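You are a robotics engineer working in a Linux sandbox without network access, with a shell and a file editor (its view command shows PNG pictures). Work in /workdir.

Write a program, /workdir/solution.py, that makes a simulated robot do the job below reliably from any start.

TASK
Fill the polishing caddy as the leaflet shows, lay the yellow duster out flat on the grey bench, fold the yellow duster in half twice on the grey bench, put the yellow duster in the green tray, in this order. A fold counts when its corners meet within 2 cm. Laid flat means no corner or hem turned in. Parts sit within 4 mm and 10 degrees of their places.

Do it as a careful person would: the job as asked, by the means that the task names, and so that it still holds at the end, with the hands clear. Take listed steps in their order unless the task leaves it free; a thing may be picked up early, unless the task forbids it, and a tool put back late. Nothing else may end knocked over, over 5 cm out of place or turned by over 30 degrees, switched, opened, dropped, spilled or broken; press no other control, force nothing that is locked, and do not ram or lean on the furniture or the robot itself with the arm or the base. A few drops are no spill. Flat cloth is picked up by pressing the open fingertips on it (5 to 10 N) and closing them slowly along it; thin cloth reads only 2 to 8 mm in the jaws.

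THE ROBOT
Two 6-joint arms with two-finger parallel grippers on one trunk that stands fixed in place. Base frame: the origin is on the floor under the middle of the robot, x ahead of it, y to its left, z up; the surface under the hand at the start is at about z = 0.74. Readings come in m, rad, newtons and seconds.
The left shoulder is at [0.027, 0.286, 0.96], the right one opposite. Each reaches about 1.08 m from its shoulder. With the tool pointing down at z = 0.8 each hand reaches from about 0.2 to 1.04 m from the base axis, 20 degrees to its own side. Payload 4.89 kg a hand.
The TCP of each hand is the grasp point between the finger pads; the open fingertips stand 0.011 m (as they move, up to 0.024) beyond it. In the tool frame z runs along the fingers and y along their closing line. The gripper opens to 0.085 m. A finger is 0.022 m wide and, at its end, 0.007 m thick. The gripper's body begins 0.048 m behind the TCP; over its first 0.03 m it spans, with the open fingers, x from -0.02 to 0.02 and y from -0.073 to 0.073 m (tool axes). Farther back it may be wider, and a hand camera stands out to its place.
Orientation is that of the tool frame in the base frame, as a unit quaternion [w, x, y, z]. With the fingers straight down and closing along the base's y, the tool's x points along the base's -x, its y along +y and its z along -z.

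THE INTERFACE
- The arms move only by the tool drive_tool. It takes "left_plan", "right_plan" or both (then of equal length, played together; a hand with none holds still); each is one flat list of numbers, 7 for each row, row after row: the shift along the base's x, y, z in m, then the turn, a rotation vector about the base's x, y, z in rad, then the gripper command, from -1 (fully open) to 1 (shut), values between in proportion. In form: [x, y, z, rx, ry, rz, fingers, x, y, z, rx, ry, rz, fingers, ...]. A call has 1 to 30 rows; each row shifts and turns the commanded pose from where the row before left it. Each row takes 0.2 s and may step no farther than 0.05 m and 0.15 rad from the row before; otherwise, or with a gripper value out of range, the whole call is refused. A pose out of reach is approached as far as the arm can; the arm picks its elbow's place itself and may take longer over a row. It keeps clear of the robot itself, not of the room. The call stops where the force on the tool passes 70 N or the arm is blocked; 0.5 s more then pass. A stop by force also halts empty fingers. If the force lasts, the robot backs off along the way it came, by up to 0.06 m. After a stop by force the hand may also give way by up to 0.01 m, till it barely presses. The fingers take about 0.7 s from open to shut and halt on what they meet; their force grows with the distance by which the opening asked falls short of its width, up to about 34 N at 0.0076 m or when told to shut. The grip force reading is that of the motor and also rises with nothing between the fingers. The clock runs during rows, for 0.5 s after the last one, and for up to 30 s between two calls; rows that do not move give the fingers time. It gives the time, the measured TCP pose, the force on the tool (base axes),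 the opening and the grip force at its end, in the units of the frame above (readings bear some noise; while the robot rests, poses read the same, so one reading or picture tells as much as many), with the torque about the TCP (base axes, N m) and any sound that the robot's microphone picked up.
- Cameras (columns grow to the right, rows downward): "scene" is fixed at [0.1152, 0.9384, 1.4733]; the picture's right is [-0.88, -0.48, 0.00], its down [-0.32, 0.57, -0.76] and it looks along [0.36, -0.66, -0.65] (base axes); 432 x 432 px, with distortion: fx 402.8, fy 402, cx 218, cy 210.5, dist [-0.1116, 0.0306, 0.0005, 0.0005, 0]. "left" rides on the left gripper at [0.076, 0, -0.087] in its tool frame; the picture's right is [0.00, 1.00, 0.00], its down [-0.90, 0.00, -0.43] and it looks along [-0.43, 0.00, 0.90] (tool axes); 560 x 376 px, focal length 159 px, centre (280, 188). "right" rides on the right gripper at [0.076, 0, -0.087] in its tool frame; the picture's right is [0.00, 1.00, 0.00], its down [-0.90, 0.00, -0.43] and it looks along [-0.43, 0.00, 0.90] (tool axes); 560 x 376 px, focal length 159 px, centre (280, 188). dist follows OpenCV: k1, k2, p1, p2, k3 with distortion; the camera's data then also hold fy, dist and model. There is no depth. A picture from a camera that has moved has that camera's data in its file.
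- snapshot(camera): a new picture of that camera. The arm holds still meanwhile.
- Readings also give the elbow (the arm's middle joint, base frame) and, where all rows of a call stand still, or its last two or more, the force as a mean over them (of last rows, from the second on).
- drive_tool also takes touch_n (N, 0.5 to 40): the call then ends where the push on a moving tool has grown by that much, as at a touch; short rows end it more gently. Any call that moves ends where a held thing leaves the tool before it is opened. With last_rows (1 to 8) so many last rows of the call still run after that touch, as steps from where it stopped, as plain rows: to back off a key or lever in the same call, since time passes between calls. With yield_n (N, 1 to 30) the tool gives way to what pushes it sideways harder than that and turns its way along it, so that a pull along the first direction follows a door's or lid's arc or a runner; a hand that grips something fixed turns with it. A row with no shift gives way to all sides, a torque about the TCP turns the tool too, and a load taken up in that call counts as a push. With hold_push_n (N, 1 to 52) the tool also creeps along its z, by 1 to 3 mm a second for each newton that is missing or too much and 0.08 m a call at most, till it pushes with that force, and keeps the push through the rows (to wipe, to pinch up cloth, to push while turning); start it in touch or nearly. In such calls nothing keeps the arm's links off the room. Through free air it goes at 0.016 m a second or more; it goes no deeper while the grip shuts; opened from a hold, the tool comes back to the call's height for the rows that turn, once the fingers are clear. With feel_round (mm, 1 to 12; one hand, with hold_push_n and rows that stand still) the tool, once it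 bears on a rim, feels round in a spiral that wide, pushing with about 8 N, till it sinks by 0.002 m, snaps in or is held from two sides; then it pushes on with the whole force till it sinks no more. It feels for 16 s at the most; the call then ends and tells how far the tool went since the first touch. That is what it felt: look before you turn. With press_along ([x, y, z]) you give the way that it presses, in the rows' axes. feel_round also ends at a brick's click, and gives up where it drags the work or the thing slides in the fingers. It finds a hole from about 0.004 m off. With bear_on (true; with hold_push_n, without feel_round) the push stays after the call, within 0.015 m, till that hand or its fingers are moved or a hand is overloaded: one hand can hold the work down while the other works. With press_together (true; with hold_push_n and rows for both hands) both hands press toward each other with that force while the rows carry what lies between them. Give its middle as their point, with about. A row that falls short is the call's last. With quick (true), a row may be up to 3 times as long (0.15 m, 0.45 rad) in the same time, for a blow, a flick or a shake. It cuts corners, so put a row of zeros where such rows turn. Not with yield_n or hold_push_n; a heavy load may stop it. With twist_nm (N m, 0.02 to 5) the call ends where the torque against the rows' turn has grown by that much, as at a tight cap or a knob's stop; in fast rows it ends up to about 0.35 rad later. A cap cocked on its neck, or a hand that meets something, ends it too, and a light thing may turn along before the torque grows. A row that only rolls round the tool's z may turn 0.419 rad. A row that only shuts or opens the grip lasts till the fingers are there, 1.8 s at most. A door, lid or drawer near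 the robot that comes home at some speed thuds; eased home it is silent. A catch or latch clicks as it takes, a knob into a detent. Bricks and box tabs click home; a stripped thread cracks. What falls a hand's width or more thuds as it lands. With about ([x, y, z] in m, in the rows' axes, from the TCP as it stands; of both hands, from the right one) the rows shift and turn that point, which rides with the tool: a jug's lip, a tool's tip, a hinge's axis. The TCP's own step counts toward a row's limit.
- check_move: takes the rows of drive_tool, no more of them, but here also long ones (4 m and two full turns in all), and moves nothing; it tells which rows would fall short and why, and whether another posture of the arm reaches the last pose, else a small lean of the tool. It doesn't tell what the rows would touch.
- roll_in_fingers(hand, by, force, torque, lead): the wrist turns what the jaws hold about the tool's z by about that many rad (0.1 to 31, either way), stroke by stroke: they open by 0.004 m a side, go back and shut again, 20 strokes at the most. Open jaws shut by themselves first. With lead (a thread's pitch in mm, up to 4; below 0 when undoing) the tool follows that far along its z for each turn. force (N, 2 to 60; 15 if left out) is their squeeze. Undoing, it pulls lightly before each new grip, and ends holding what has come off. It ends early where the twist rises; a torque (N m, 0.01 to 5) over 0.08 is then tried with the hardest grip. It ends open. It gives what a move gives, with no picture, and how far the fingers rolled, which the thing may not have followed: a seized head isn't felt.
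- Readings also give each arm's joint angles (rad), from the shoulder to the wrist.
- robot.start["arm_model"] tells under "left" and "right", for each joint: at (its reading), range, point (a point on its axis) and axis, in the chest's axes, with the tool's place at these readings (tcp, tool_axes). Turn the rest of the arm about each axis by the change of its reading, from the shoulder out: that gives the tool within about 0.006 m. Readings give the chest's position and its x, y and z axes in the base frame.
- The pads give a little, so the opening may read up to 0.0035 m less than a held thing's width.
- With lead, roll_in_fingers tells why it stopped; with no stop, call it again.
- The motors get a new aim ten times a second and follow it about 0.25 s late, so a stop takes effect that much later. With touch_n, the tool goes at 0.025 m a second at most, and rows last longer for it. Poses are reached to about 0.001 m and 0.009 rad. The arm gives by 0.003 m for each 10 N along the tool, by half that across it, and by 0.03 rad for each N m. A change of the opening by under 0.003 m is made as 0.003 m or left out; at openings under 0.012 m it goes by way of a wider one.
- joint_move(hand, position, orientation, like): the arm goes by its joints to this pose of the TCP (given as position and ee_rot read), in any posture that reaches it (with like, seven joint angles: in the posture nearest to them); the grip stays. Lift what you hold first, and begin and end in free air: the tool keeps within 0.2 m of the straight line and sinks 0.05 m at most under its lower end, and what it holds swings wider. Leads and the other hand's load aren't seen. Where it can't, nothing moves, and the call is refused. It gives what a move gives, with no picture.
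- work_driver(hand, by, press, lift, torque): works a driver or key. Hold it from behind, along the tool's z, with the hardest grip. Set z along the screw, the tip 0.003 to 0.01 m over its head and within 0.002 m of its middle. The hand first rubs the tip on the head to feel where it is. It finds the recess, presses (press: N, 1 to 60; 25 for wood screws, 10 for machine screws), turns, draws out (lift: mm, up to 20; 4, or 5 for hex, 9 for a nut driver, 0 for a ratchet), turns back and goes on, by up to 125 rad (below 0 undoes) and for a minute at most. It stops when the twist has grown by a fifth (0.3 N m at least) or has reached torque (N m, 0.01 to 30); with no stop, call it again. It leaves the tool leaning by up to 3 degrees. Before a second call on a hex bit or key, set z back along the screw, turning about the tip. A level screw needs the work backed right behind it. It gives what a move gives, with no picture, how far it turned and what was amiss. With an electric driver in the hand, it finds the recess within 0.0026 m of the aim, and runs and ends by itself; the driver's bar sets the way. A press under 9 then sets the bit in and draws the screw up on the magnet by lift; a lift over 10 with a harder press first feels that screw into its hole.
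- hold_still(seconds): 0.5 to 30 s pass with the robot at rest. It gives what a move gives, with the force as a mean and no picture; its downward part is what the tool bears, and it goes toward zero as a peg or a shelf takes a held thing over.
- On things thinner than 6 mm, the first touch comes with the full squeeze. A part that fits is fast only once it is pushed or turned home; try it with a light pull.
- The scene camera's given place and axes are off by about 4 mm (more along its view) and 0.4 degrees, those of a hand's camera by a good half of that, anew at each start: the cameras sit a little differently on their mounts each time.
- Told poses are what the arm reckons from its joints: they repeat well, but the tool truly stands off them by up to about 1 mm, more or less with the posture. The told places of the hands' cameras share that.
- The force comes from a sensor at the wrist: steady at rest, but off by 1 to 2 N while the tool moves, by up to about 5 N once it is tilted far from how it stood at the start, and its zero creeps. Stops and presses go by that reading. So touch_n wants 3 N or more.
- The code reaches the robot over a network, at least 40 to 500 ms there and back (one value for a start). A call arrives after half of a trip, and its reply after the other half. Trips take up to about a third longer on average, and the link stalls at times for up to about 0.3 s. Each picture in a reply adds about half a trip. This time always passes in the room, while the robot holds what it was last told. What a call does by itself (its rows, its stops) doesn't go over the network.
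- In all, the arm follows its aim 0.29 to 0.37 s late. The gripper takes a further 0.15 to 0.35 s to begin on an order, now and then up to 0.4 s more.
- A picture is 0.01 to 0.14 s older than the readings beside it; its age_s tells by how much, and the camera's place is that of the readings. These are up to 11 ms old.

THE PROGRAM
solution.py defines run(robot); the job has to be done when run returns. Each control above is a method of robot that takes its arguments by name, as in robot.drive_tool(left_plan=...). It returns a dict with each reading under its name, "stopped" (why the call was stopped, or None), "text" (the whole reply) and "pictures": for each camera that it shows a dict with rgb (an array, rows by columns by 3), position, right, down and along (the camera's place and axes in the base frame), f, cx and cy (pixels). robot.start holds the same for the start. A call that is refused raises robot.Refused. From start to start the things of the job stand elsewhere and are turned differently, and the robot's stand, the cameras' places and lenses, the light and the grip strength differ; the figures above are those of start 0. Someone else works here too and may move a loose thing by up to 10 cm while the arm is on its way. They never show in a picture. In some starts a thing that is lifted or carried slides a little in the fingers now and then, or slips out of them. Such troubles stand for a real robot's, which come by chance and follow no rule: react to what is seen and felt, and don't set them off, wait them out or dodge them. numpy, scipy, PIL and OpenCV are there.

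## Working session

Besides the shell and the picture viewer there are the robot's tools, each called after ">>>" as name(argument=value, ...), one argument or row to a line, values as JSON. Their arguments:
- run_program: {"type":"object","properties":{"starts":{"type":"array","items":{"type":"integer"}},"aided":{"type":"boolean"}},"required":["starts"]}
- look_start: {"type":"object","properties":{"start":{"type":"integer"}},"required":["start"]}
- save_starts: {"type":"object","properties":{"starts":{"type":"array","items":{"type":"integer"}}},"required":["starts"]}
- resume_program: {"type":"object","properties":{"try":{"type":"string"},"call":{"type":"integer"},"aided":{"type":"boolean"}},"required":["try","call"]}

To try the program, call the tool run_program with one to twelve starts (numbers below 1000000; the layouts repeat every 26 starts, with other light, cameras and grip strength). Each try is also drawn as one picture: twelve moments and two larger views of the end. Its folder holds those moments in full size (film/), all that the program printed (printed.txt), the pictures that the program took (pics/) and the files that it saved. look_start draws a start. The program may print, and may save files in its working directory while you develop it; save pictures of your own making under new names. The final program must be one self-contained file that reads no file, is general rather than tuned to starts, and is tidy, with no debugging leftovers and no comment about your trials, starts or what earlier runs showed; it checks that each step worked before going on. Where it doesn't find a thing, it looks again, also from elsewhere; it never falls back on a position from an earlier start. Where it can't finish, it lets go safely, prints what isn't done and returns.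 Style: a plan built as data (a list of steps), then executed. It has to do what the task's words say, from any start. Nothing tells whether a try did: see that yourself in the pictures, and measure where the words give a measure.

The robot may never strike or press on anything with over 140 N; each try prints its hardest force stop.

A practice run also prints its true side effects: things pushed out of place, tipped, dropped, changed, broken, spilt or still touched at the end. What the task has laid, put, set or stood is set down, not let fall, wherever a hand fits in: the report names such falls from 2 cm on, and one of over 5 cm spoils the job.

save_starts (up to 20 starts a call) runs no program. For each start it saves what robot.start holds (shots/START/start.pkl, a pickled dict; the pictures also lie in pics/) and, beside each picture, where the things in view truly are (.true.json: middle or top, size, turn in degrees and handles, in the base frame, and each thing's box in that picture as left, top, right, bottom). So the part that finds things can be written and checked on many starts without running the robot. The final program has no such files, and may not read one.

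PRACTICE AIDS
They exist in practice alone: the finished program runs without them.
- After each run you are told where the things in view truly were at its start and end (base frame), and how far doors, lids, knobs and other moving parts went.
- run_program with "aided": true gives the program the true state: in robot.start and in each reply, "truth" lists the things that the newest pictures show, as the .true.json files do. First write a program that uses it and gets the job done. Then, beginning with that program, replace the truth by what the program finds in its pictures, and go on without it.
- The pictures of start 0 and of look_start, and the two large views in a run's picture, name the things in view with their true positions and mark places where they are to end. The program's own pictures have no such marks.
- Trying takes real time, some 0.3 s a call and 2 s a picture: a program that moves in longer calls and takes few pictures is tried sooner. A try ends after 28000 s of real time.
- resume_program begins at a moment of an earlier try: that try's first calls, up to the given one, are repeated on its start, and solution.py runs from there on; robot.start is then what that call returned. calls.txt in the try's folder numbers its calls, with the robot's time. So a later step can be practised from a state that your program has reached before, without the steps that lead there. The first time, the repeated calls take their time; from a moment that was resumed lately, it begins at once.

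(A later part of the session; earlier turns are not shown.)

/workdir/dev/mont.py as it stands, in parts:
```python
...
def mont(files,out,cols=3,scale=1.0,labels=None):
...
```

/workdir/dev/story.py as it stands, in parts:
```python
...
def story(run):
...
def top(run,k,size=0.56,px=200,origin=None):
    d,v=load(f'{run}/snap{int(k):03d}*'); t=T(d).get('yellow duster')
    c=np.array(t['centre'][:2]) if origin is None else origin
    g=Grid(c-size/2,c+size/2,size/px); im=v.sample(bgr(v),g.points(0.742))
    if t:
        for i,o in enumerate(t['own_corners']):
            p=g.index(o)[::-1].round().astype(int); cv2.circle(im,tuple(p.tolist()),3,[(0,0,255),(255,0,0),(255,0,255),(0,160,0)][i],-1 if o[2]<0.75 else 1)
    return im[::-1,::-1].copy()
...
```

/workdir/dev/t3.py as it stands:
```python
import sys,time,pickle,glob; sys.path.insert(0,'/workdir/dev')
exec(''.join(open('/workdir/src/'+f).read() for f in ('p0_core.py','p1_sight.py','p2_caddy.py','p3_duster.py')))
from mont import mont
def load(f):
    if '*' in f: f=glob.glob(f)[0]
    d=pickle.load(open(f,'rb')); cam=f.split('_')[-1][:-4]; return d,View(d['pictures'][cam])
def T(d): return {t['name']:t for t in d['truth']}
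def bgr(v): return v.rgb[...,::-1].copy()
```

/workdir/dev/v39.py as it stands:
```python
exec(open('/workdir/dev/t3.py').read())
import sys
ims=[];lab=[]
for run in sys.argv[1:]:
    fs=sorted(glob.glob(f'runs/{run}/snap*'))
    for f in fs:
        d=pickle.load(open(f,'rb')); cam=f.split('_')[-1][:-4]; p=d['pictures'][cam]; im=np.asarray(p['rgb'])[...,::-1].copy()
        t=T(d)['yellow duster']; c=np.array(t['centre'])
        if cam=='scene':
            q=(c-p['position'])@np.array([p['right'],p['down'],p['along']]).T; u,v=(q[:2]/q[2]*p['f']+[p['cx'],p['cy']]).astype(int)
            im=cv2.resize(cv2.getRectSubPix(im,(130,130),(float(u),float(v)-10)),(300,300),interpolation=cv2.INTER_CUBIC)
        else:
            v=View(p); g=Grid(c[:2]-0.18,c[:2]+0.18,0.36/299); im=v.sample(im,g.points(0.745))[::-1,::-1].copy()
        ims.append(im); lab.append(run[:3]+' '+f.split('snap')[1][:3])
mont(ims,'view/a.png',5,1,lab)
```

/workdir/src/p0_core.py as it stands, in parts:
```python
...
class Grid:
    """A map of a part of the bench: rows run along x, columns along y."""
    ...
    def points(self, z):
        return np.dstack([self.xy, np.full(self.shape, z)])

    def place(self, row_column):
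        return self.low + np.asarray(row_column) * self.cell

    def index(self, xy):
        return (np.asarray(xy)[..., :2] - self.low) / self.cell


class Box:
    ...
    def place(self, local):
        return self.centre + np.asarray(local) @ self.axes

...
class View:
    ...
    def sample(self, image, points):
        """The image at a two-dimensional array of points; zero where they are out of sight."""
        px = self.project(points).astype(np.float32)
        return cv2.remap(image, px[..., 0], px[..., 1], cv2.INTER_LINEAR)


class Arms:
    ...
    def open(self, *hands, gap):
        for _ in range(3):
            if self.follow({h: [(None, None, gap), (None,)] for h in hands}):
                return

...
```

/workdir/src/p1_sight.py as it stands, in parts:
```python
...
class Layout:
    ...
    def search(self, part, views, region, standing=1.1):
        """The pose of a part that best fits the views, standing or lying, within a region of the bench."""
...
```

>>> resume_program(
  try="041_start11",
  call=210,
  aided=true,
)

```text
start 11: the program ran to its end; ended at 536 s after 55 calls; force stops 0; side effects: none; picture: runs/070_start11/film.png
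truly, at the start (base frame, m): green wax tin middle [0.564, -0.113, 0.767], turned 115.0 degrees; steel wool roll middle [0.527, -0.213, 0.773], turned -90.0 degrees; red touch-up pot middle [0.505, -0.281, 0.769], turned 140.0 degrees; cream touch-up pot middle [0.5, -0.404, 0.756], turned -1.0 degrees; blue polish bottle middle [0.635, -0.171, 0.797], turned -71.0 degrees; orange oil bottle middle [0.572, -0.361, 0.795], turned 58.0 degrees; round dusting brush middle [0.61, -0.31, 0.801], turned -90.0 degrees; yellow duster middle [0.645, 0.101, 0.762], its own corners [[0.706, 0.128, 0.744], [0.728, 0.044, 0.742], [0.65, 0.128, 0.789], [0.571, 0.176, 0.746]], 20% lying open; grey bench top [0.845, 0.1, 0.74], turned -90.0 degrees; duster tray top [0.655, 0.464, 0.744], turned -92.0 degrees; caddy board middle [0.655, -0.23, 0.751], turned -90.0 degrees; polishing caddy middle [0.74, -0.23, 0.761], turned -90.0 degrees
truly, at the end (base frame, m): green wax tin middle [0.564, -0.113, 0.767], turned 115.0 degrees; steel wool roll middle [0.527, -0.213, 0.773], turned -90.0 degrees; red touch-up pot middle [0.505, -0.281, 0.769], turned 140.0 degrees; cream touch-up pot middle [0.5, -0.404, 0.756], turned -1.0 degrees; blue polish bottle middle [0.635, -0.171, 0.797], turned -71.0 degrees; orange oil bottle middle [0.572, -0.361, 0.795], turned 58.0 degrees; round dusting brush middle [0.61, -0.31, 0.801], turned -90.0 degrees; yellow duster middle [0.587, 0.168, 0.743], its own corners [[0.653, 0.326, 0.742], [0.664, 0.32, 0.741], [0.655, 0.005, 0.741], [0.657, 0.015, 0.747]], 50% lying open; grey bench top [0.845, 0.1, 0.74], turned -90.0 degrees; duster tray top [0.655, 0.464, 0.744], turned -92.0 degrees; caddy board middle [0.655, -0.23, 0.751], turned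 -90.0 degrees; polishing caddy middle [0.74, -0.23, 0.761], turned -90.0 degrees; caddy leaflet middle [0.986, 0.111, 0.873], turned -104.0 degrees
-- 0.85 0.045 0.018 [581, 98] [162, 318] [3, -2, 0] [0, -2, -7]
F [ 1.  -0.2  1.2] [-0.9  2.6  4.4] [583, 240, 739]
gap 0.0024 tips [2, 120] 773
mid xy 316 3d 316 shift [-15, 290] [[-21, 121, 82], [5, 170, -30], [7, -146, -30], [7, -144, -23]] tcp [69, -84, -109] top 0.873 gap 0.0024
-- 0.3 0.045 0.01 [582, 107] [157, 325] [-19, 5, 1] [-2, -7, -6]
F [ 0.9 -0.3  1.5] [1.  2.2 2.8] [587, 259, 739]
gap 0.004 tips [4, 124] 759
mid xy 256 3d 280 shift [-14, 246] [[-5, 117, 62], [-8, 129, 53], [7, -127, -60], [8, -118, -54]] tcp [68, -95, -80] top 0.878 gap 0.004
-- 0.45 0.045 0.016 [582, 128] [159, 323] [-10, 8, 0] [-2, -9, -6]
F [0.7 0.1 1.8] [-0.1  2.6  2.8] [589, 273, 739]
gap 0.0035 tips [3, 117] 762
mid xy 261 3d 284 shift [-13, 250] [[-4, 118, 64], [-8, 131, 50], [6, -130, -60], [8, -120, -54]] tcp [64, -95, -79] top 0.881 gap 0.0035
-- 0.6 0.045 0.022 [582, 151] [159, 325] [-11, 7, 0] [-2, -10, -6]
F [-0.1  0.4  0.3] [-0.6  3.   3.7] [589, 291, 739]
gap 0.0035 tips [2, 114] 767
mid xy 256 3d 281 shift [-7, 248] [[-7, 121, 66], [0, 127, 53], [2, -129, -62], [4, -119, -56]] tcp [66, -99, -77] top 0.875 gap 0.0035
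-- [584, 172] [159, 324] [-11, 6, 1] [-2, -10, -6]
```

```bash
cd /workdir; python dev/v39.py 070_start11
```

```text
(no output)
```

View /workdir/view/a.png

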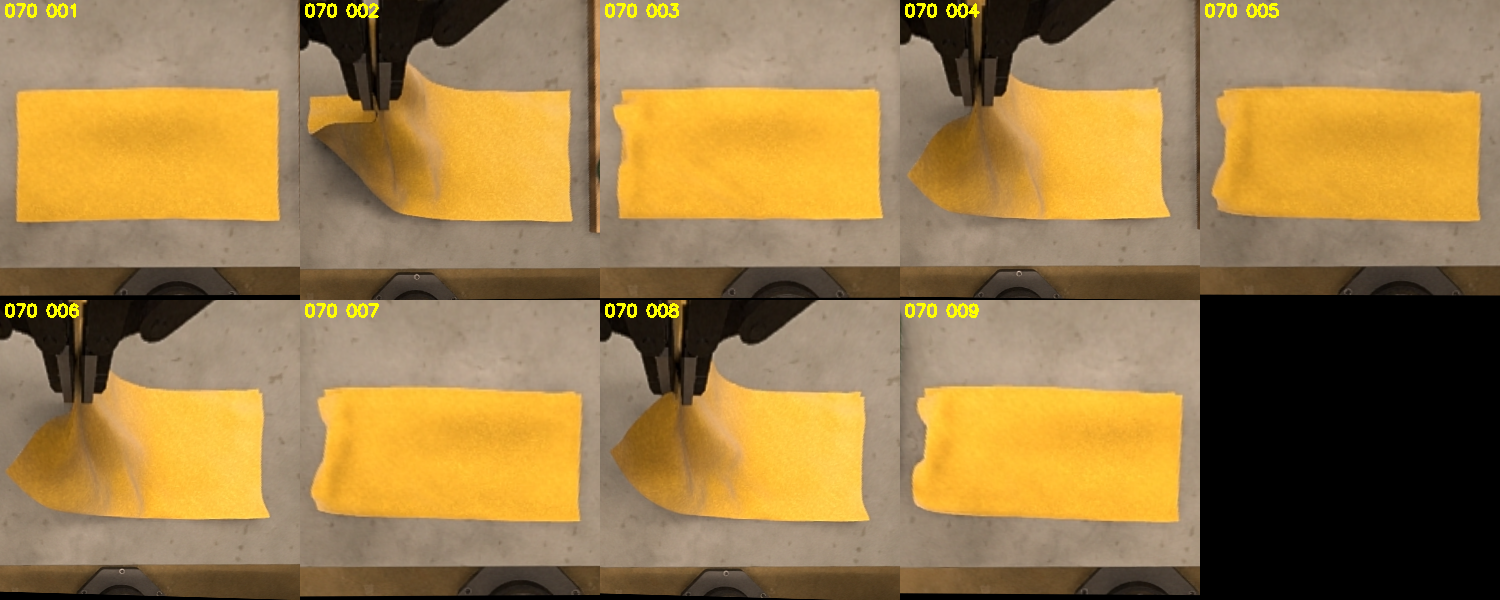

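```bash
cd /workdir; cat dev/story.py; python dev/story.py 0 '065_*' | cut -c1-1500
```

```text
import sys,re
exec(open('/workdir/dev/t3.py').read())
def story(run):
    out=[];ims=[];last=None;names=[]
    for l in open(run+'/log.txt'):
        l=l.strip()
        m=re.search(r'snap(\d+) ?(open=\S+)?',l)
        if l.startswith('#') and 'snapshot' in l: last=re.search(r' snap(\d+)',l).group(1); op=re.search(r'open=(\S+)',l); op=op and op.group(1)
        if l.startswith('#') and 'STOP' in l and 'as much as was asked' not in l: out.append('[STOP '+l.split('STOP')[1][14:70]+']')
        if l.startswith("< outline_in"): out.append(f'({last}:{op})'); ims.append(last)
        elif l.startswith(('< hanging','< spread')): out.append(l[2:3].upper()+'='+l.split()[-1][:5])
        elif l.startswith('< pinch'): out.append('pinch '+' '.join(x for x in l.split()[2:] if x!='True' and (x=='False' or float(x)<0.02)))
        elif l.startswith('!!') and not l.startswith(('!! uncover',)): out.append(l)
        elif l.startswith(('> uncover','> shake','> fold','> put','> slide','> let_go')): out.append('|'+l[2:].upper())
    return ' '.join(out),ims
def top(run,k,size=0.56,px=200,origin=None):
    d,v=load(f'{run}/snap{int(k):03d}*'); t=T(d).get('yellow duster')
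    c=np.array(t['centre'][:2]) if origin is None else origin
    g=Grid(c-size/2,c+size/2,size/px); im=v.sample(bgr(v),g.points(0.742))
    if t:
        for i,o in enumerate(t['own_corners']):
            p=g.index(o)[::-1].round().astype(int); cv2.circle(im,tuple(p.tolist()),3,[(0,0,255),(255,0,0),(255,0,255),(0,160,0)][i],-1 if o[2]<0.75 else 1)
    return im[::-1,::-1].copy()
if __name__=='__main__':
    ims=[];lab=[]
    for r in sys.argv[2:]:
        for run in sorted(glob.glob('runs/'+r)):
            s,ks=story(run); print(run[5:],s,'\n')
            n=int(sys.argv[1])
            if n:
                ks=ks[:n]; ims+=[top(run,k,0.5,170) for k in ks]+[np.zeros((171,171,3),np.uint8)]*(-len(ks)%9); lab+=[run.split('start')[1]+':'+k.lstrip('0') for k in ks]+['']*(-len(ks)%9)
    if ims: mont(ims,'view/a.png',9,1,lab)
065_start26 |SLIDE_TRAY (069:0.26) |UNCOVER_HEM (070:0.26) pinch False 0.0012 (071:0.29) pinch 0.0028 H=0.243 H=0.277 H=0.269 H=0.233 H=0.263 (077:0.29) pinch 0.0028 0.0024 S=0.239 (078:0.3) (079:0.3) pinch 0.0024 0.0024 S=0.251 (080:0.56) (081:0.56) pinch 0.0024 0.0024 S=0.244 (082:0.3) (083:0.3) pinch False 0.0012 0.0024 (084:0.3) pinch 0.0024 0.0024 H=0.197 H=0.205 H=0.201 H=0.177 H=0.213 (090:0.2) pinch 0.002 H=0.345 H=0.355 H=0.371 H=0.395 H=0.397 (096:0.24) pinch 0.0016 0.004 S=0.332 (097:0.56) (098:0.56) pinch 0.0024 0.0036 S=0.186 (099:0.53) (100:0.53) pinch 0.0024 0.0036 S=0.270 (101:0.29) (102:0.3) pinch 0.0024 0.0036 H=0.231 H=0.235 H=0.237 H=0.237 H=0.245 (108:0.27) pinch 0.002 !! lay_flat  no hem came free |LET_GO (112:0.22) |UNCOVER_HEM (113:0.22) pinch 0.002 H=0.341 H=0.333 H=0.355 H=0.331 H=0.377 (119:0.33) pinch 0.002 0.0024 S=0.360 (120:0.5) (121:0.5) pinch 0.002 0.0024 S=0.233 (122:0.63) (123:0.63) |SHAKE_OUT pinch 0.0024 0.0024 S=0.291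 (124:0.71) (125:1.0) (126:1.0) (127:1.0) (128:1.0) |SHAKE_OUT pinch 0.0024 0.0024 S=0.290 (129:0.76) (130:1.0) (131:1.0) (132:1.0) (133:1.0) (134:1.0) (135:1.0) (136:1.0) |SHAKE_OUT pinch 0.0024 0.0024 S=0.288 (137:0.71) (138:1.0) (139:1.0) (140:1.0) (141:1.0) |SHAKE_OUT pinch 0.0024 0.0024 S=0.288 (142:0.79) (143:1.0) (144:1.0) (145:1.0) (146:1.0) (147:1.0) (148:1.0) (149:1.0) |SHAKE_OUT pinch 0.0024 0.0024 S=0.287 

065_start32 |SLIDE_TRAY (081:0.2) |UNCOVER_HEM (082:0.2) pinch 0.0023 H=0.347 H=0.341 H=0.335 H=0.309 H=0.335 (088:0.29) pinch 0.0023 0.0036 S=0.332 (089:0.58) (090:0.58) pinch 0.0016 0.0032 !! spread  the duster slipped out of the fingers !! lay_flat  the duster slipped out of the fingers |LET_GO (094:0.2) |UNCOVER_HEM (095:0.2) pinch 0.0023 H=0.357 H=0.375 H=0.405 H=0.397 H=0.385 (101:0.26) pinch 0.0023 0.0023 S=0.393 (102:0.41) (103:0.41) pinch 0.0023 0.002 S=0.267 (104:0.69) (105:0.7) |SHAKE_OUT pinch 0.0023 0.0023 S=0.288 (106:0.78) (107:1.0) (108:1.0) (109:1.0) (110:1.0) (111:1.0) (112:1.0) |FOLD_ONCE (113:1.0) pinch 0.0023 0.0023 (114:0.52) |FOLD_AGAIN (115:0.52) pinch 0.0036 (116:0.25) !! fold_again  the second fold is not even |LET_GO (120:0.25) |UNCOVER_HEM (121:0.25) pinch 0.002 H=0.343 H=0.395 H=0.407 H=0.431 H=0.399 (127:0.24) pinch 0.002 0.0032 S=0.399 (128:0.47) (129:0.47) pinch False 0.0 0.0029 (130:0.49) pinch 0.0032 0.0029 S=0.246 (131:0.34) (132:0.34) pinch 0.0036 0.0029 S=0.388 (133:0.22) (134:0.22) pinch 0.0016 0.0029 H=0.201 H=0.203 H=0.205 H=0.199 H=0.217 (140:0.26) pinch 0.0016 !! hanging_length  the duster slipped out of the fingers !! trail  the duster slipped out of the fingers !! lay_flat  the duster slipped out of the fingers |LET_GO (144:0.24) |UNCOVER_HEM (145:0.24) pinch 0.0036 H=0.315 H=0.341 H=0.333 H=0.279 H=0.321 (151:0.26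) pinch 0.0032 0.0023 S=0.323 (152:0.42) (153:0.42) pinch 0.0023 0.002 S=0.281 (154:0.72) (155:0.72) |SHAKE_OUT pinch 0.

065_start35 [STOP w 3 (right hand): it sank and bears again, or is held fr] [STOP w 2 (right hand): the held thing left the tool; the comm] |LET_GO STEEL WOOL [STOP w 4 (right hand): the held thing left the tool; the comm] !! insert  stopped in row 4 (right hand): the held thing left the tool; the commanded pose is now the measured one !! advance  stopped in row 4 (right hand): the held thing left the tool; the commanded pose is now the measured one |LET_GO RED POT !! check  the steel wool is not in its pocket |SLIDE_TRAY (153:0.33) |UNCOVER_HEM (154:0.33) pinch 0.0024 H=0.381 H=0.363 H=0.341 H=0.339 H=0.359 (160:0.35) pinch 0.0024 0.0024 S=0.368 (161:0.49) (162:0.49) pinch 0.0024 0.0024 S=0.243 (163:0.7) (164:0.74) |SHAKE_OUT pinch 0.0024 0.0024 S=0.285 (165:0.76) (166:1.0) (167:1.0) (168:1.0) (169:1.0) (170:1.0) (171:1.0) (172:1.0) |FOLD_ONCE (173:1.0) pinch 0.0024 0.0024 (174:0.51) |FOLD_AGAIN (175:0.51) pinch 0.004 (176:0.26) (177:0.26) (178:0.26) !! straighten  the corners do not meet |LET_GO (182:0.26) |UNCOVER_HEM (183:0.26) pinch 0.0024 H=0.291 H=0.289 H=0.299 H=0.311 H=0.291 (189:0.28) pinch 0.0024 0.0109 S=0.292 (190:0.39) (191:0.39) pinch 0.0024 0.0104 S=0.214 (192:0.62) (193:0.62) pinch 0.0024 0.0104 S=0.254 (194:0.56) (195:0.56) pinch False 0.0 0.0104 (196:0.54) pinch 0.0112 0.0104 H=0.335 H=0.363 H=0.327 H=0.341 H=0.329 (202:0.33) pinch 0.0032 0.0024 S=0.404 (203:0.5) (204:0.5) pinch 0.0024 0.0024 S=0.283 (205:0.71) (206:0.72) |SHAKE_OUT pinch 0.0024 0.0024 S=0.

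065_start37 (073:0.2) |UNCOVER_HEM (074:0.2) pinch 0.0019 H=0.359 H=0.371 H=0.375 H=0.361 H=0.365 (080:0.27) pinch 0.0019 0.0026 S=0.394 (081:0.43) (082:0.43) pinch 0.0026 0.0026 S=0.282 (083:0.68) (084:0.7) |SHAKE_OUT pinch 0.0026 0.0026 S=0.286 (085:0.78) (086:1.0) (087:1.0) (088:1.0) (089:1.0) (090:1.0) (091:1.0) |FOLD_ONCE (092:1.0) pinch 0.0026 0.0026 (093:0.53) |FOLD_AGAIN (094:0.53) pinch 0.0035 (095:0.26) (096:0.26) (097:0.26) |PUT_IN_TRAY (100:0.26) (103:0.26) (106:0.26) 

065_start39 [STOP w 3 (right hand): the held thing left the tool; the comm] !! insert  stopped in row 3 (right hand): the held thing left the tool; the commanded pose is now the measured one !! advance  stopped in row 3 (right hand): the held thing left the tool; the commanded pose is now the measured one |LET_GO RED POT !! check  the cream pot is not in its pocket (120:0.21) |UNCOVER_HEM (121:0.21) pinch 0.004 H=0.337 H=0.359 H=0.317 H=0.265 H=0.315 (127:0.32) pinch 0.0032 0.0025 S=0.328 (128:0.43) (129:0.43) pinch 0.0025 0.0025 S=0.248 (130:0.66) (131:0.68) |SHAKE_OUT pinch 0.0025 0.0025 S=0.287 (132:0.76) (133:1.0) (134:1.0) (135:1.0) (136:1.0) (137:1.0) (138:1.0) |FOLD_ONCE (139:1.0) pinch 0.0025 0.0025 (140:0.51) |FOLD_AGAIN (141:0.51) pinch 0.0043 (142:0.27) (143:0.27) (144:0.26) |PUT_IN_TRAY (147:0.26) (150:0.26) (153:0.26) 

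065_start41 !! insert  it did not sink into its pocket !! advance  it did not sink into its pocket |LET_GO CREAM POT |SLIDE_TRAY (082:0.26) |UNCOVER_HEM (083:0.26) pinch 0.0032 H=0.333 H=0.349 H=0.351 H=0.203 H=0.325 (089:0.39) pinch 0.0032 0.0026 S=0.329 (090:0.54) (091:0.54) pinch 0.0026 0.0026 S=0.234 (092:0.64) (093:0.67) |SHAKE_OUT pinch 0.0026 0.0026 S=0.250 (094:0.74) (095:1.0) (096:1.0) (097:1.0) (098:1.0) (099:1.0) (100:1.0) |FOLD_ONCE (101:1.0) pinch 0.0026 0.0026 (102:0.53) |FOLD_AGAIN (103:0.53) pinch 0.0035 (104:0.25) (105:0.25) (106:0.26) !! straighten  the corners do not meet |LET_GO (110:0.26) |UNCOVER_HEM (111:0.26) pinch 0.0032 H=0.213 H=0.207 H=0.201 H=0.213 H=0.205 (117:0.23) pinch 0.0026 H=0.339 H=0.323 H=0.369 H=0.395 H=0.379 (123:0.3) pinch 0.0026 0.0026 S=0.357 (124:0.43) (125:0.43) pinch 0.0026 0.0026 S=0.187 (126:0.48) (127:0.48) pinch 0.0032 0.0026 S=0.206 (128:0.46) (129:0.46) pinch 0.0026 0.0026 H=0.367 H=0.357 H=0.367 H=0.425 H=0.421 (135:0.27) pinch 0.0026 0.0029 S=0.326 (136:0.44) (137:0.44) pinch 0.0026 0.0026 S=0.196 (138:0.66) (139:0.66) pinch 0.0013 0.0026 !! spread  the duster slipped out of the fingers !! lay_flat  the duster slipped out of the fingers |LET_GO (143:0.21) |UNCOVER_HEM (144:0.21) pinch 0.0035 H=0.319 H=0.313 H=0.303 H=0.341 H=0.291 (150:0.26) pinch 0.0035 0.0019 S=0.333 (151:0.38) (152:0.38) pinch 0.0019 0.0019 S=0.249 (153:0.26) (154:0.26) pinch 0.0029 0.0019 S=0.385 (155:0.31) (156:0.31) pinch 0.0026 0.0019 H=0.357 H=0.34

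065_start43 |SLIDE_TRAY (081:0.23) |UNCOVER_HEM (082:0.23) pinch 0.0044 H=0.323 H=0.327 H=0.323 H=0.361 H=0.273 (088:0.37) pinch 0.0044 0.0024 S=0.339 (089:0.27) (090:0.27) pinch 0.0024 0.0024 S=0.324 (091:0.47) (092:0.47) pinch 0.0024 0.0024 S=0.249 (093:0.6) (094:0.6) pinch 0.0024 0.0024 !! lay_flat  the right hand fell short of its aim |LET_GO !! let_go  the right hand fell short of its aim !! find_space  the right hand fell short of its aim |LET_GO !! let_go  the right hand fell short of its aim !! find_space  the right hand fell short of its aim |LET_GO !! let_go  the right hand fell short of its aim !! find_space  the right hand fell short of its aim |LET_GO !! let_go  the right hand fell short of its aim !! find_space  the right hand fell short of its aim |LET_GO !! let_go  the right hand fell short of its aim !! find_space  the right hand fell short of its aim |LET_GO !! let_go  the right hand fell short of its aim !! find_space  the right hand fell short of its aim |LET_GO !! let_go  the right hand fell short of its aim !! find_space  the right hand fell short of its aim |LET_GO !! let_go  the right hand fell short of its aim |SLIDE_TRAY 

065_start45 |SLIDE_TRAY (075:0.2) |UNCOVER_HEM (076:0.2) pinch 0.0046 H=0.307 H=0.305 H=0.293 H=0.351 H=0.325 (082:0.35) pinch 0.0038 0.0024 S=0.336 (083:0.44) (084:0.44) pinch 0.0028 0.0024 S=0.275 (085:0.71) (086:0.72) |SHAKE_OUT pinch 0.0024 0.0024 S=0.291 (087:0.77) (088:1.0) (089:1.0) (090:1.0) (091:1.0) (092:1.0) (093:1.0) |FOLD_ONCE (094:1.0) pinch 0.0024 0.0024 (095:0.53) |FOLD_AGAIN (096:0.53) pinch 0.0038 (097:0.26) (098:0.26) (099:0.26) |PUT_IN_TRAY (102:0.26) (105:0.25) |SLIDE_TRAY (112:0.26) 

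065_start47 |SLIDE_TRAY (075:0.21) |UNCOVER_HEM (076:0.21) pinch 0.0025 H=0.315 H=0.293 H=0.337 H=0.327 H=0.323 (082:0.29) pinch 0.0025 0.0015 S=0.337 (083:0.43) (084:0.43) pinch 0.0025 0.0015 S=0.216 (085:0.54) (086:0.54) pinch 0.0047 0.0015 S=0.239 (087:0.52) (088:0.52) pinch False 0.0 0.0015 (089:0.52) pinch False 0.0009 0.0015 (090:0.5) pinch 0.0043 0.0015 H=0.233 H=0.241 H=0.243 H=0.253 H=0.251 (096:0.36) pinch 0.0025 H=0.299 H=0.315 H=0.331 H=0.361 H=0.305 (102:0.33) pinch 0.0025 0.0025 S=0.296 !! outline  the duster was not found !! lay_flat  the duster was not found |LET_GO (109:0.3) |UNCOVER_HEM (110:0.3) pinch 0.0025 H=0.377 H=0.369 H=0.353 H=0.371 H=0.371 (116:0.29) pinch 0.0025 0.0025 S=0.390 (117:0.41) (118:0.41) pinch 0.0043 0.0025 S=0.189 (119:0.29) (120:0.29) pinch 0.0025 0.0025 S=0.387 (121:0.21) (122:0.21) !! take_tip  the corner lies too near the other hand !! lay_flat  the corner lies too near the other hand |LET_GO (126:0.19) |UNCOVER_HEM (127:0.19) pinch 0.0025 H=0.331 H=0.341 H=0.357 H=0.369 H=0.357 (133:0.27) pinch 0.0025 0.0025 S=0.294 (134:0.27) (135:0.27) pinch 0.0019 0.0025 S=0.225 (136:0.56) (137:0.56) pinch 0.0025 0.0025 S=0.204 (138:0.58) (139:0.58) pinch 0.0019 0.0025 !! lay_flat  the right hand fell short of its aim |LET_GO !! let_go  the right hand fell short of its aim !! find_space  the right hand fell short of its aim |LET_GO !! let_go  the right hand fell short of its aim !! find_space  the right hand fell short of its aim |LET_GO !! let_

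065_start48 |SLIDE_TRAY (084:0.49) |UNCOVER_HEM (085:0.49) pinch 0.012 H=0.337 H=0.351 H=0.349 H=0.383 H=0.361 (091:0.3) pinch 0.0036 0.0028 S=0.354 (092:0.48) (093:0.48) pinch 0.0024 0.0024 S=0.277 (094:0.76) (095:0.78) |SHAKE_OUT pinch 0.0024 0.0024 S=0.290 (096:0.78) (097:1.0) (098:1.0) (099:1.0) (100:1.0) (101:1.0) (102:1.0) |FOLD_ONCE (103:1.0) pinch 0.0024 0.0024 (104:0.53) |FOLD_AGAIN (105:0.53) pinch 0.004 (106:0.26) (107:0.26) (108:0.26) |PUT_IN_TRAY (111:0.26) (114:0.25) |SLIDE_TRAY (121:0.26) 

065_start49 !! take  the fingers did not close on it !! advance  the fingers did not close on it |LET_GO STEEL WOOL |SLIDE_TRAY (086:0.2) |UNCOVER_HEM (087:0.2) pinch 0.0024 H=0.357 H=0.339 H=0.383 H=0.379 H=0.353 (093:0.3) pinch 0.002 0.0024 S=0.401 (094:0.56) (095:0.56) pinch 0.0024 0.0024 S=0.287 (096:0.74) (097:0.8) |SHAKE_OUT pinch 0.0024 0.0024 S=0.285 (098:0.76) (099:1.0) (100:1.0) (101:1.0) (102:1.0) (103:1.0) (104:1.0) |FOLD_ONCE (105:1.0) pinch 0.0024 0.0024 (106:0.52) |FOLD_AGAIN (107:0.52) pinch 0.0032 (108:0.24) (109:0.24) (110:0.25) |PUT_IN_TRAY (113:0.25) (116:0.26) !! check_tray  the duster is not in the tray !! put_in_tray  the duster is not in the tray |LET_GO (120:0.26) (121:0.26) |UNCOVER_HEM (122:0.26) (123:0.26) pinch 0.002 H=0.383 H=0.389 H=0.391 [STOP w 8 (left hand): the held thing left the tool; the comma] !! hanging_length  stopped in row 8 (left hand): the held thing left the tool; the commanded pose is now the measured one !! trail  stopped in row 8 (left hand): the held thing left the tool; the commanded pose is now the measured one !! lay_flat  stopped in row 8 (left hand): the held thing left the tool; the commanded pose is now the measured one |LET_GO (130:0.22) |UNCOVER_HEM (131:0.22) pinch 0.0015 H=0.357 H=0.361 H=0.353 H=0.377 H=0.377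 (137:0.29) pinch 0.0015 0.002 S=0.375 (138:0.4) (139:0.4) pinch 0.0024 0.002 S=0.289 (140:0.45) (141:0.45) pinch 0.0024 0.002 S=0.414 (142:0.33) (143:0.33) pinch 0.0024 0.002 H=0.307 H=0.303 H=0.329 H=0.357 H=

065_start51 |SLIDE_TRAY (069:0.23) |UNCOVER_HEM (070:0.23) pinch 0.0032 H=0.335 H=0.349 H=0.373 H=0.381 H=0.357 (076:0.42) pinch 0.0032 0.0025 S=0.400 (077:0.49) (078:0.49) pinch 0.0025 0.0025 S=0.245 (079:0.53) (080:0.53) pinch 0.0036 0.0025 S=0.249 (081:0.47) (082:0.47) !! take_tip  the corner lies too near the other hand !! lay_flat  the corner lies too near the other hand |LET_GO (086:0.2) |UNCOVER_HEM (087:0.2) pinch 0.0022 H=0.241 H=0.247 H=0.251 H=0.227 H=0.255 (093:0.33) pinch 0.0025 H=0.333 H=0.349 H=0.321 H=0.359 H=0.357 (099:0.33) pinch 0.0025 0.0025 S=0.373 (100:0.23) (101:0.23) !! take_tip  the corner lies too near the other hand !! lay_flat  the corner lies too near the other hand |LET_GO (105:0.21) |UNCOVER_HEM (106:0.21) pinch 0.0032 H=0.221 H=0.231 H=0.209 H=0.231 H=0.225 (112:0.23) pinch 0.0025 H=0.265 H=0.267 H=0.243 H=0.277 H=0.275 (118:0.31) pinch 0.0025 0.0025 S=0.263 (119:0.31) (120:0.31) pinch 0.0025 0.0025 S=0.278 (121:0.65) (122:0.67) |SHAKE_OUT pinch 0.0025 0.0025 S=0.270 (123:0.67) (124:0.97) (125:0.97) (126:0.97) (127:0.97) (128:0.97) (129:0.97) |FOLD_ONCE (130:0.97) pinch 0.0025 0.0025 (131:0.5) |FOLD_AGAIN (132:0.5) pinch 0.0072 (133:0.29) !! fold_again  the second fold is not even |LET_GO (137:0.29) |UNCOVER_HEM (138:0.29) pinch 0.0025 H=0.359 H=0.365 H=0.325 H=0.375 H=0.347 (144:0.35) pinch 0.0025 0.0025 S=0.343 (145:0.34) (146:0.34) pinch 0.0025 0.0025 S=0.288 (147:0.43) (148:0.43) pinch 0.0025 0.0025 S=0.379 (149:0.32) (150:0.32) pinch 0.003
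```

```bash
cd /workdir; cat > dev/spreads.py <<'EOF'
exec(open('/workdir/dev/story.py').read().split("if __name__")[0])
def spreads(pattern):
    out=[]
    for run in sorted(glob.glob('runs/'+pattern)):
        o=None; pend=None; shake=False; n=0
        for l in open(run+'/log.txt'):
            l=l.strip()
            if l.startswith('origin'): o=np.array(eval(l[7:]))
            if l.startswith('> shake_out'): shake=True
            if l.startswith('> uncover'): shake=False
            if l.startswith('> trail'): n=0
            if l.startswith('< spread') and not shake: pend=float(l.split()[-1]); n+=1
            if pend and l.startswith('#') and 'snapshot' in l:
                out.append((run,int(re.search(r' snap(\d+)',l).group(1)),o,pend,n)); pend=None
    return out
if __name__=='__main__':
    S=spreads(sys.argv[1]); a,b=int(sys.argv[2]),int(sys.argv[3]); print(len(S))
    S=S[a:b]
    mont([top(r,k,0.46,230,o+(0.17,0))[:230,:230] for r,k,o,s,n in S],'view/a.png',8,1,[f"{r.split('start')[1]}:{k} {n} {s*1000:.0f}" for r,k,o,s,n in S])
EOF
python dev/spreads.py '065_*' 0 48
```

```text
75
```

View /workdir/view/a.png

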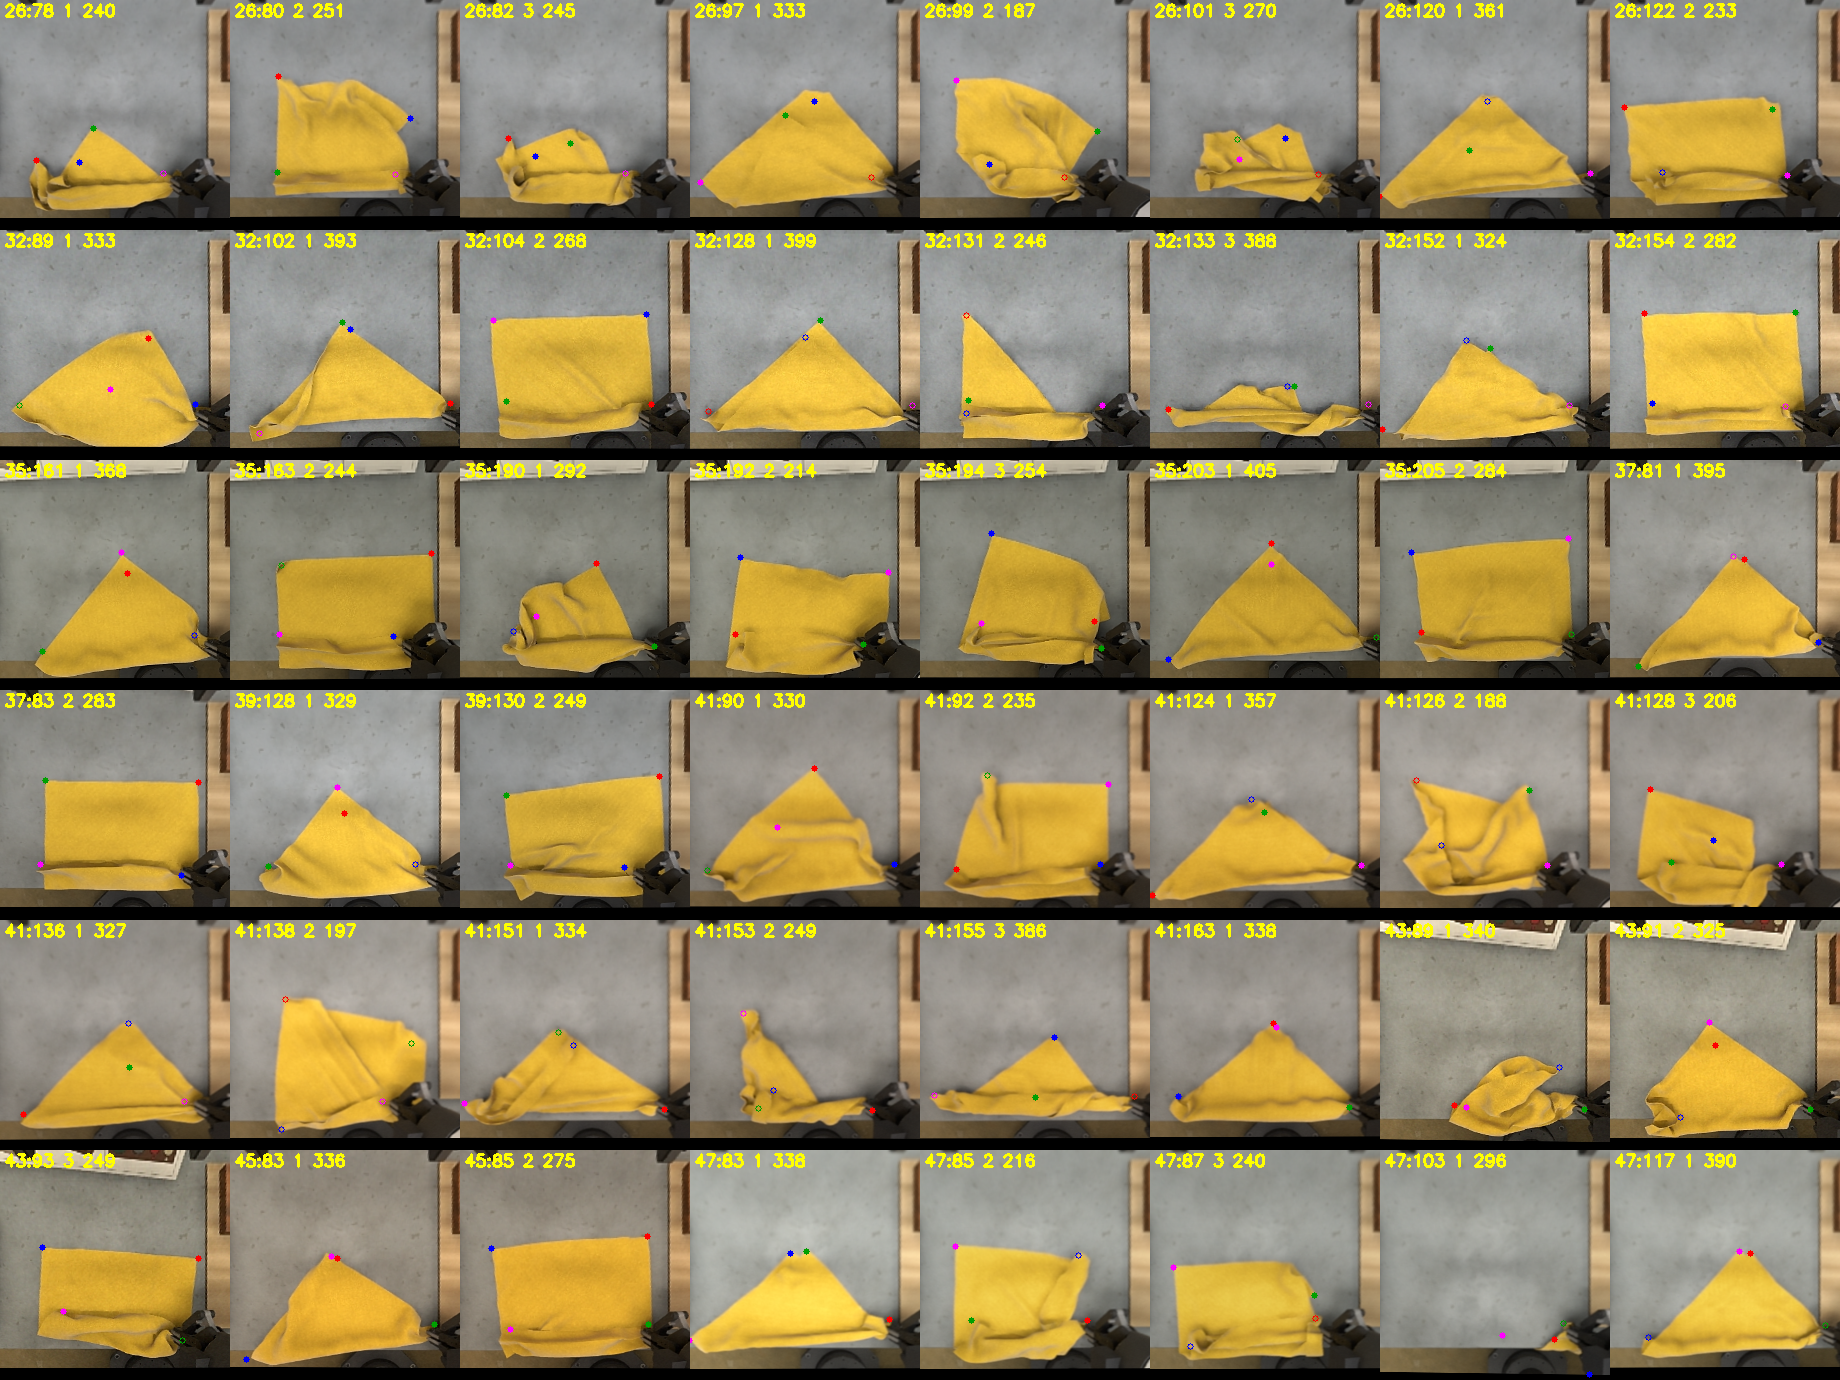

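```bash
cd /workdir; python dev/spreads.py '065_*' 48 80
```

```text
75
```

View /workdir/view/a.png

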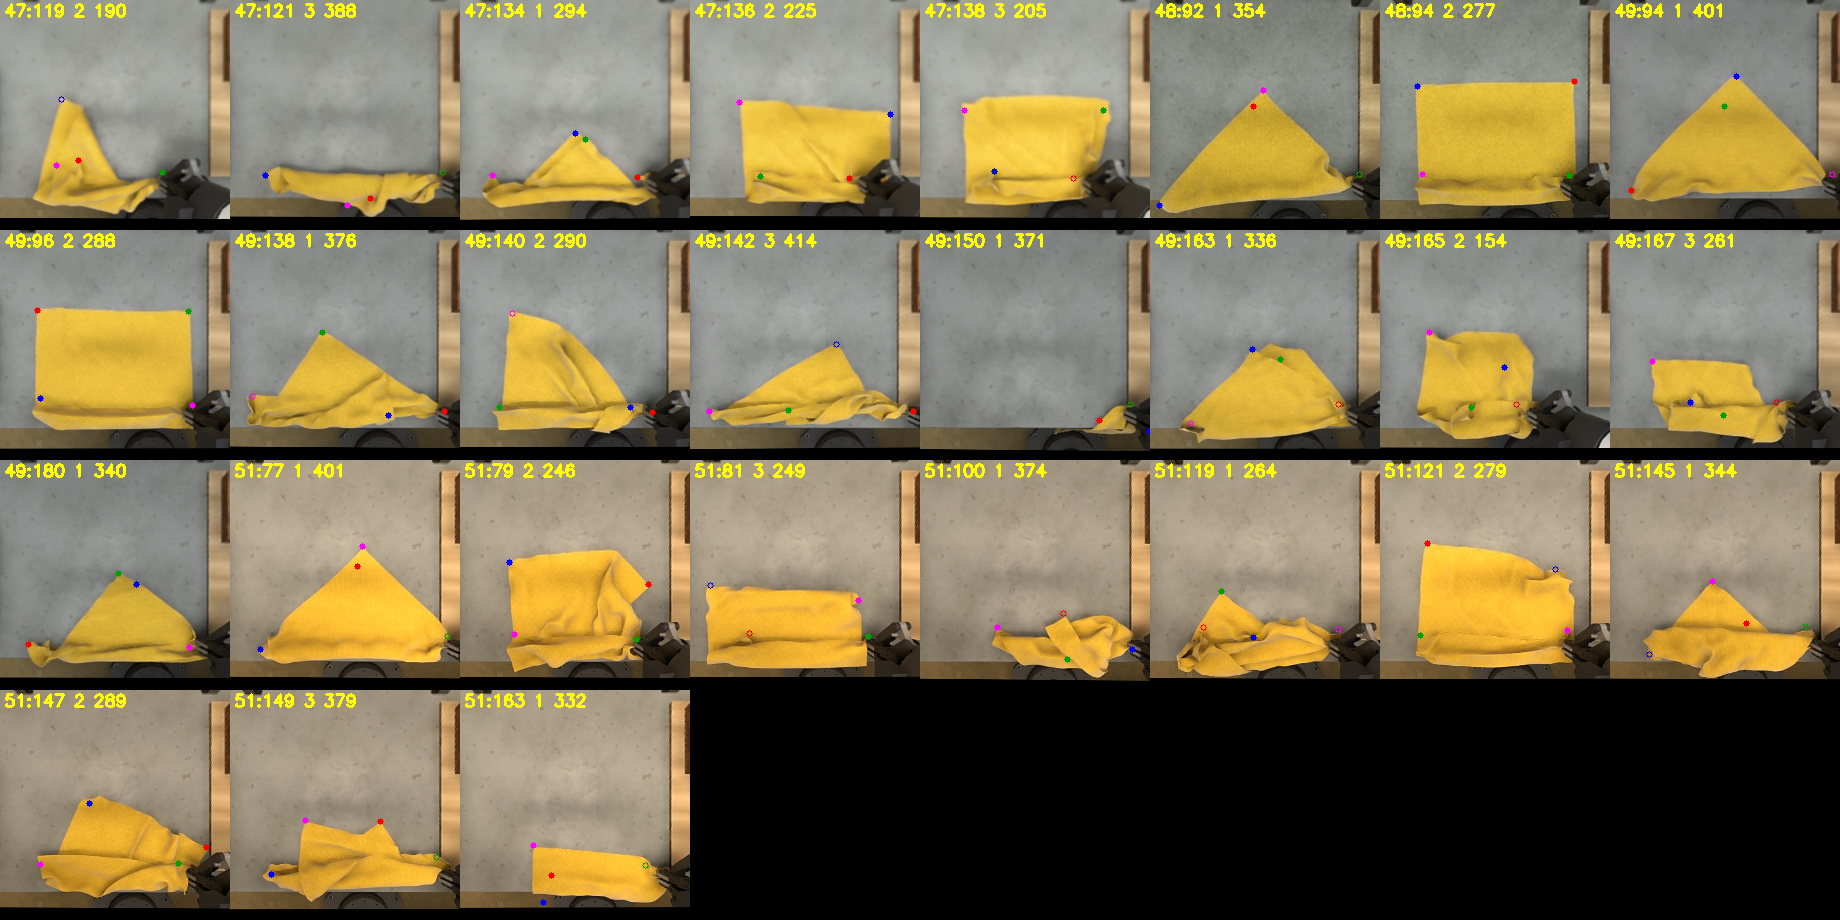

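```bash
cd /workdir; grep -n "is_sharp\|press_corner\|< outline box" runs/065_start26/log.txt | tail -50 | cut -c1-170; python - <<'EOF'
exec(open('/workdir/dev/story.py').read().split("if __name__")[0])
ims=[];lab=[]
for r,ks in (('26',[125,126,127,128,130,131,132,133,134,135,136,138,139,140,141,143,144,145,146,147,148,149]),('51',[124,125,126,127,128,129]),('32',[157,158,159,160,161,162])):
    for k in ks:
        d,v=load(f'runs/065_start{r}/snap{k:03d}*')
        if v.place[2]<1.0:
            c=v.place[:2]; g=Grid(c-0.045,c+0.045,0.09/199); im=v.sample(bgr(v),g.points(0.742))
            for o in T(d)['yellow duster']['own_corners']:
                p=g.index(o)[::-1].round().astype(int); cv2.circle(im,tuple(p.tolist()),3,(0,0,255),1)
            im=im[::-1,::-1].copy()
        else: im=top(f'runs/065_start{r}',k,0.4,200)[:200,:200]
        ims.append(im); lab.append(f'{r}:{k}')
mont(ims,'view/a.png',9,1,lab)
EOF
```

```text
706:   < outline box [0.606, 0.1697] 0.543 [0.1983, 0.1429] share 0.2 gaps [5, 8, 54, 32] hem False
744:   < outline box [0.5776, 0.2783] -0.167 [0.1313, 0.402] share 0.412 gaps [42, 14, 41, 48] hem False
765:   < outline box [0.5015, 0.219] 0.096 [0.1974, 0.428] share 0.455 gaps [135, 14, 16, 134] hem False
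772:   < outline box [0.5019, 0.2188] 0.094 [0.1967, 0.4285] share 0.454 gaps [135, 12, 16, 134] hem False
792:   < outline box [0.4896, 0.2321] 0.061 [0.2035, 0.3194] share 0.583 gaps [6, 35, 3, 20] hem True
802:   < outline box [0.4924, 0.2293] 0.034 [0.2016, 0.3296] share 0.59 gaps [11, 35, 4, 26] hem True
825:   < outline box [0.4995, 0.1776] -0.027 [0.2163, 0.3224] share 0.647 gaps [19, 1, 14, 9] hem True
839:   < outline box [0.5748, 0.2033] -0.052 [0.3212, 0.3175] share 0.98 gaps [17, 2, 13, 6] hem True
840:   > is_sharp
845:   < is_sharp False
846:   > press_corner
851:   > is_sharp
856:   < is_sharp False
863:   < outline box [0.5854, 0.2124] -0.065 [0.3195, 0.3188] share 0.976 gaps [9, 2, 14, 6] hem True
886:   < outline box [0.5045, 0.2014] 0.033 [0.2284, 0.3209] share 0.688 gaps [5, 13, 1, 19] hem True
900:   < outline box [0.573, 0.1842] 0.055 [0.3233, 0.3184] share 0.985 gaps [6, 13, 5, 21] hem True
901:   > is_sharp
906:   < is_sharp True
907:   > is_sharp
912:   < is_sharp True
913:   > is_sharp
918:   < is_sharp True
919:   > is_sharp
924:   < is_sharp False
925:   > press_corner
930:   > is_sharp
935:   < is_sharp False
942:   < outline box [0.5723, 0.184] 0.054 [0.3221, 0.3186] share 0.984 gaps [6, 13, 5, 20] hem True
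965:   < outline box [0.4972, 0.1754] -0.056 [0.2213, 0.324] share 0.653 gaps [17, 2, 21, 12] hem True
979:   < outline box [0.5737, 0.1998] -0.05 [0.3207, 0.3183] share 0.985 gaps [15, 3, 15, 6] hem True
980:   > is_sharp
985:   < is_sharp False
986:   > press_corner
991:   > is_sharp
996:   < is_sharp False
1003:   < outline box [0.5839, 0.2085] -0.059 [0.3191, 0.3194] share 0.984 gaps [8, 3, 15, 7] hem True
1026:   < outline box [0.5088, 0.2007] 0.031 [0.2361, 0.3194] share 0.714 gaps [5, 11, 1, 18] hem True
1040:   < outline box [0.5741, 0.1854] 0.052 [0.3218, 0.3182] share 0.987 gaps [5, 13, 4, 19] hem True
1041:   > is_sharp
1046:   < is_sharp True
1047:   > is_sharp
1052:   < is_sharp True
1053:   > is_sharp
1058:   < is_sharp True
1059:   > is_sharp
1064:   < is_sharp False
1065:   > press_corner
1070:   > is_sharp
1075:   < is_sharp False
1082:   < outline box [0.5741, 0.1853] 0.052 [0.3224, 0.3184] share 0.989 gaps [6, 13, 4, 19] hem True
```

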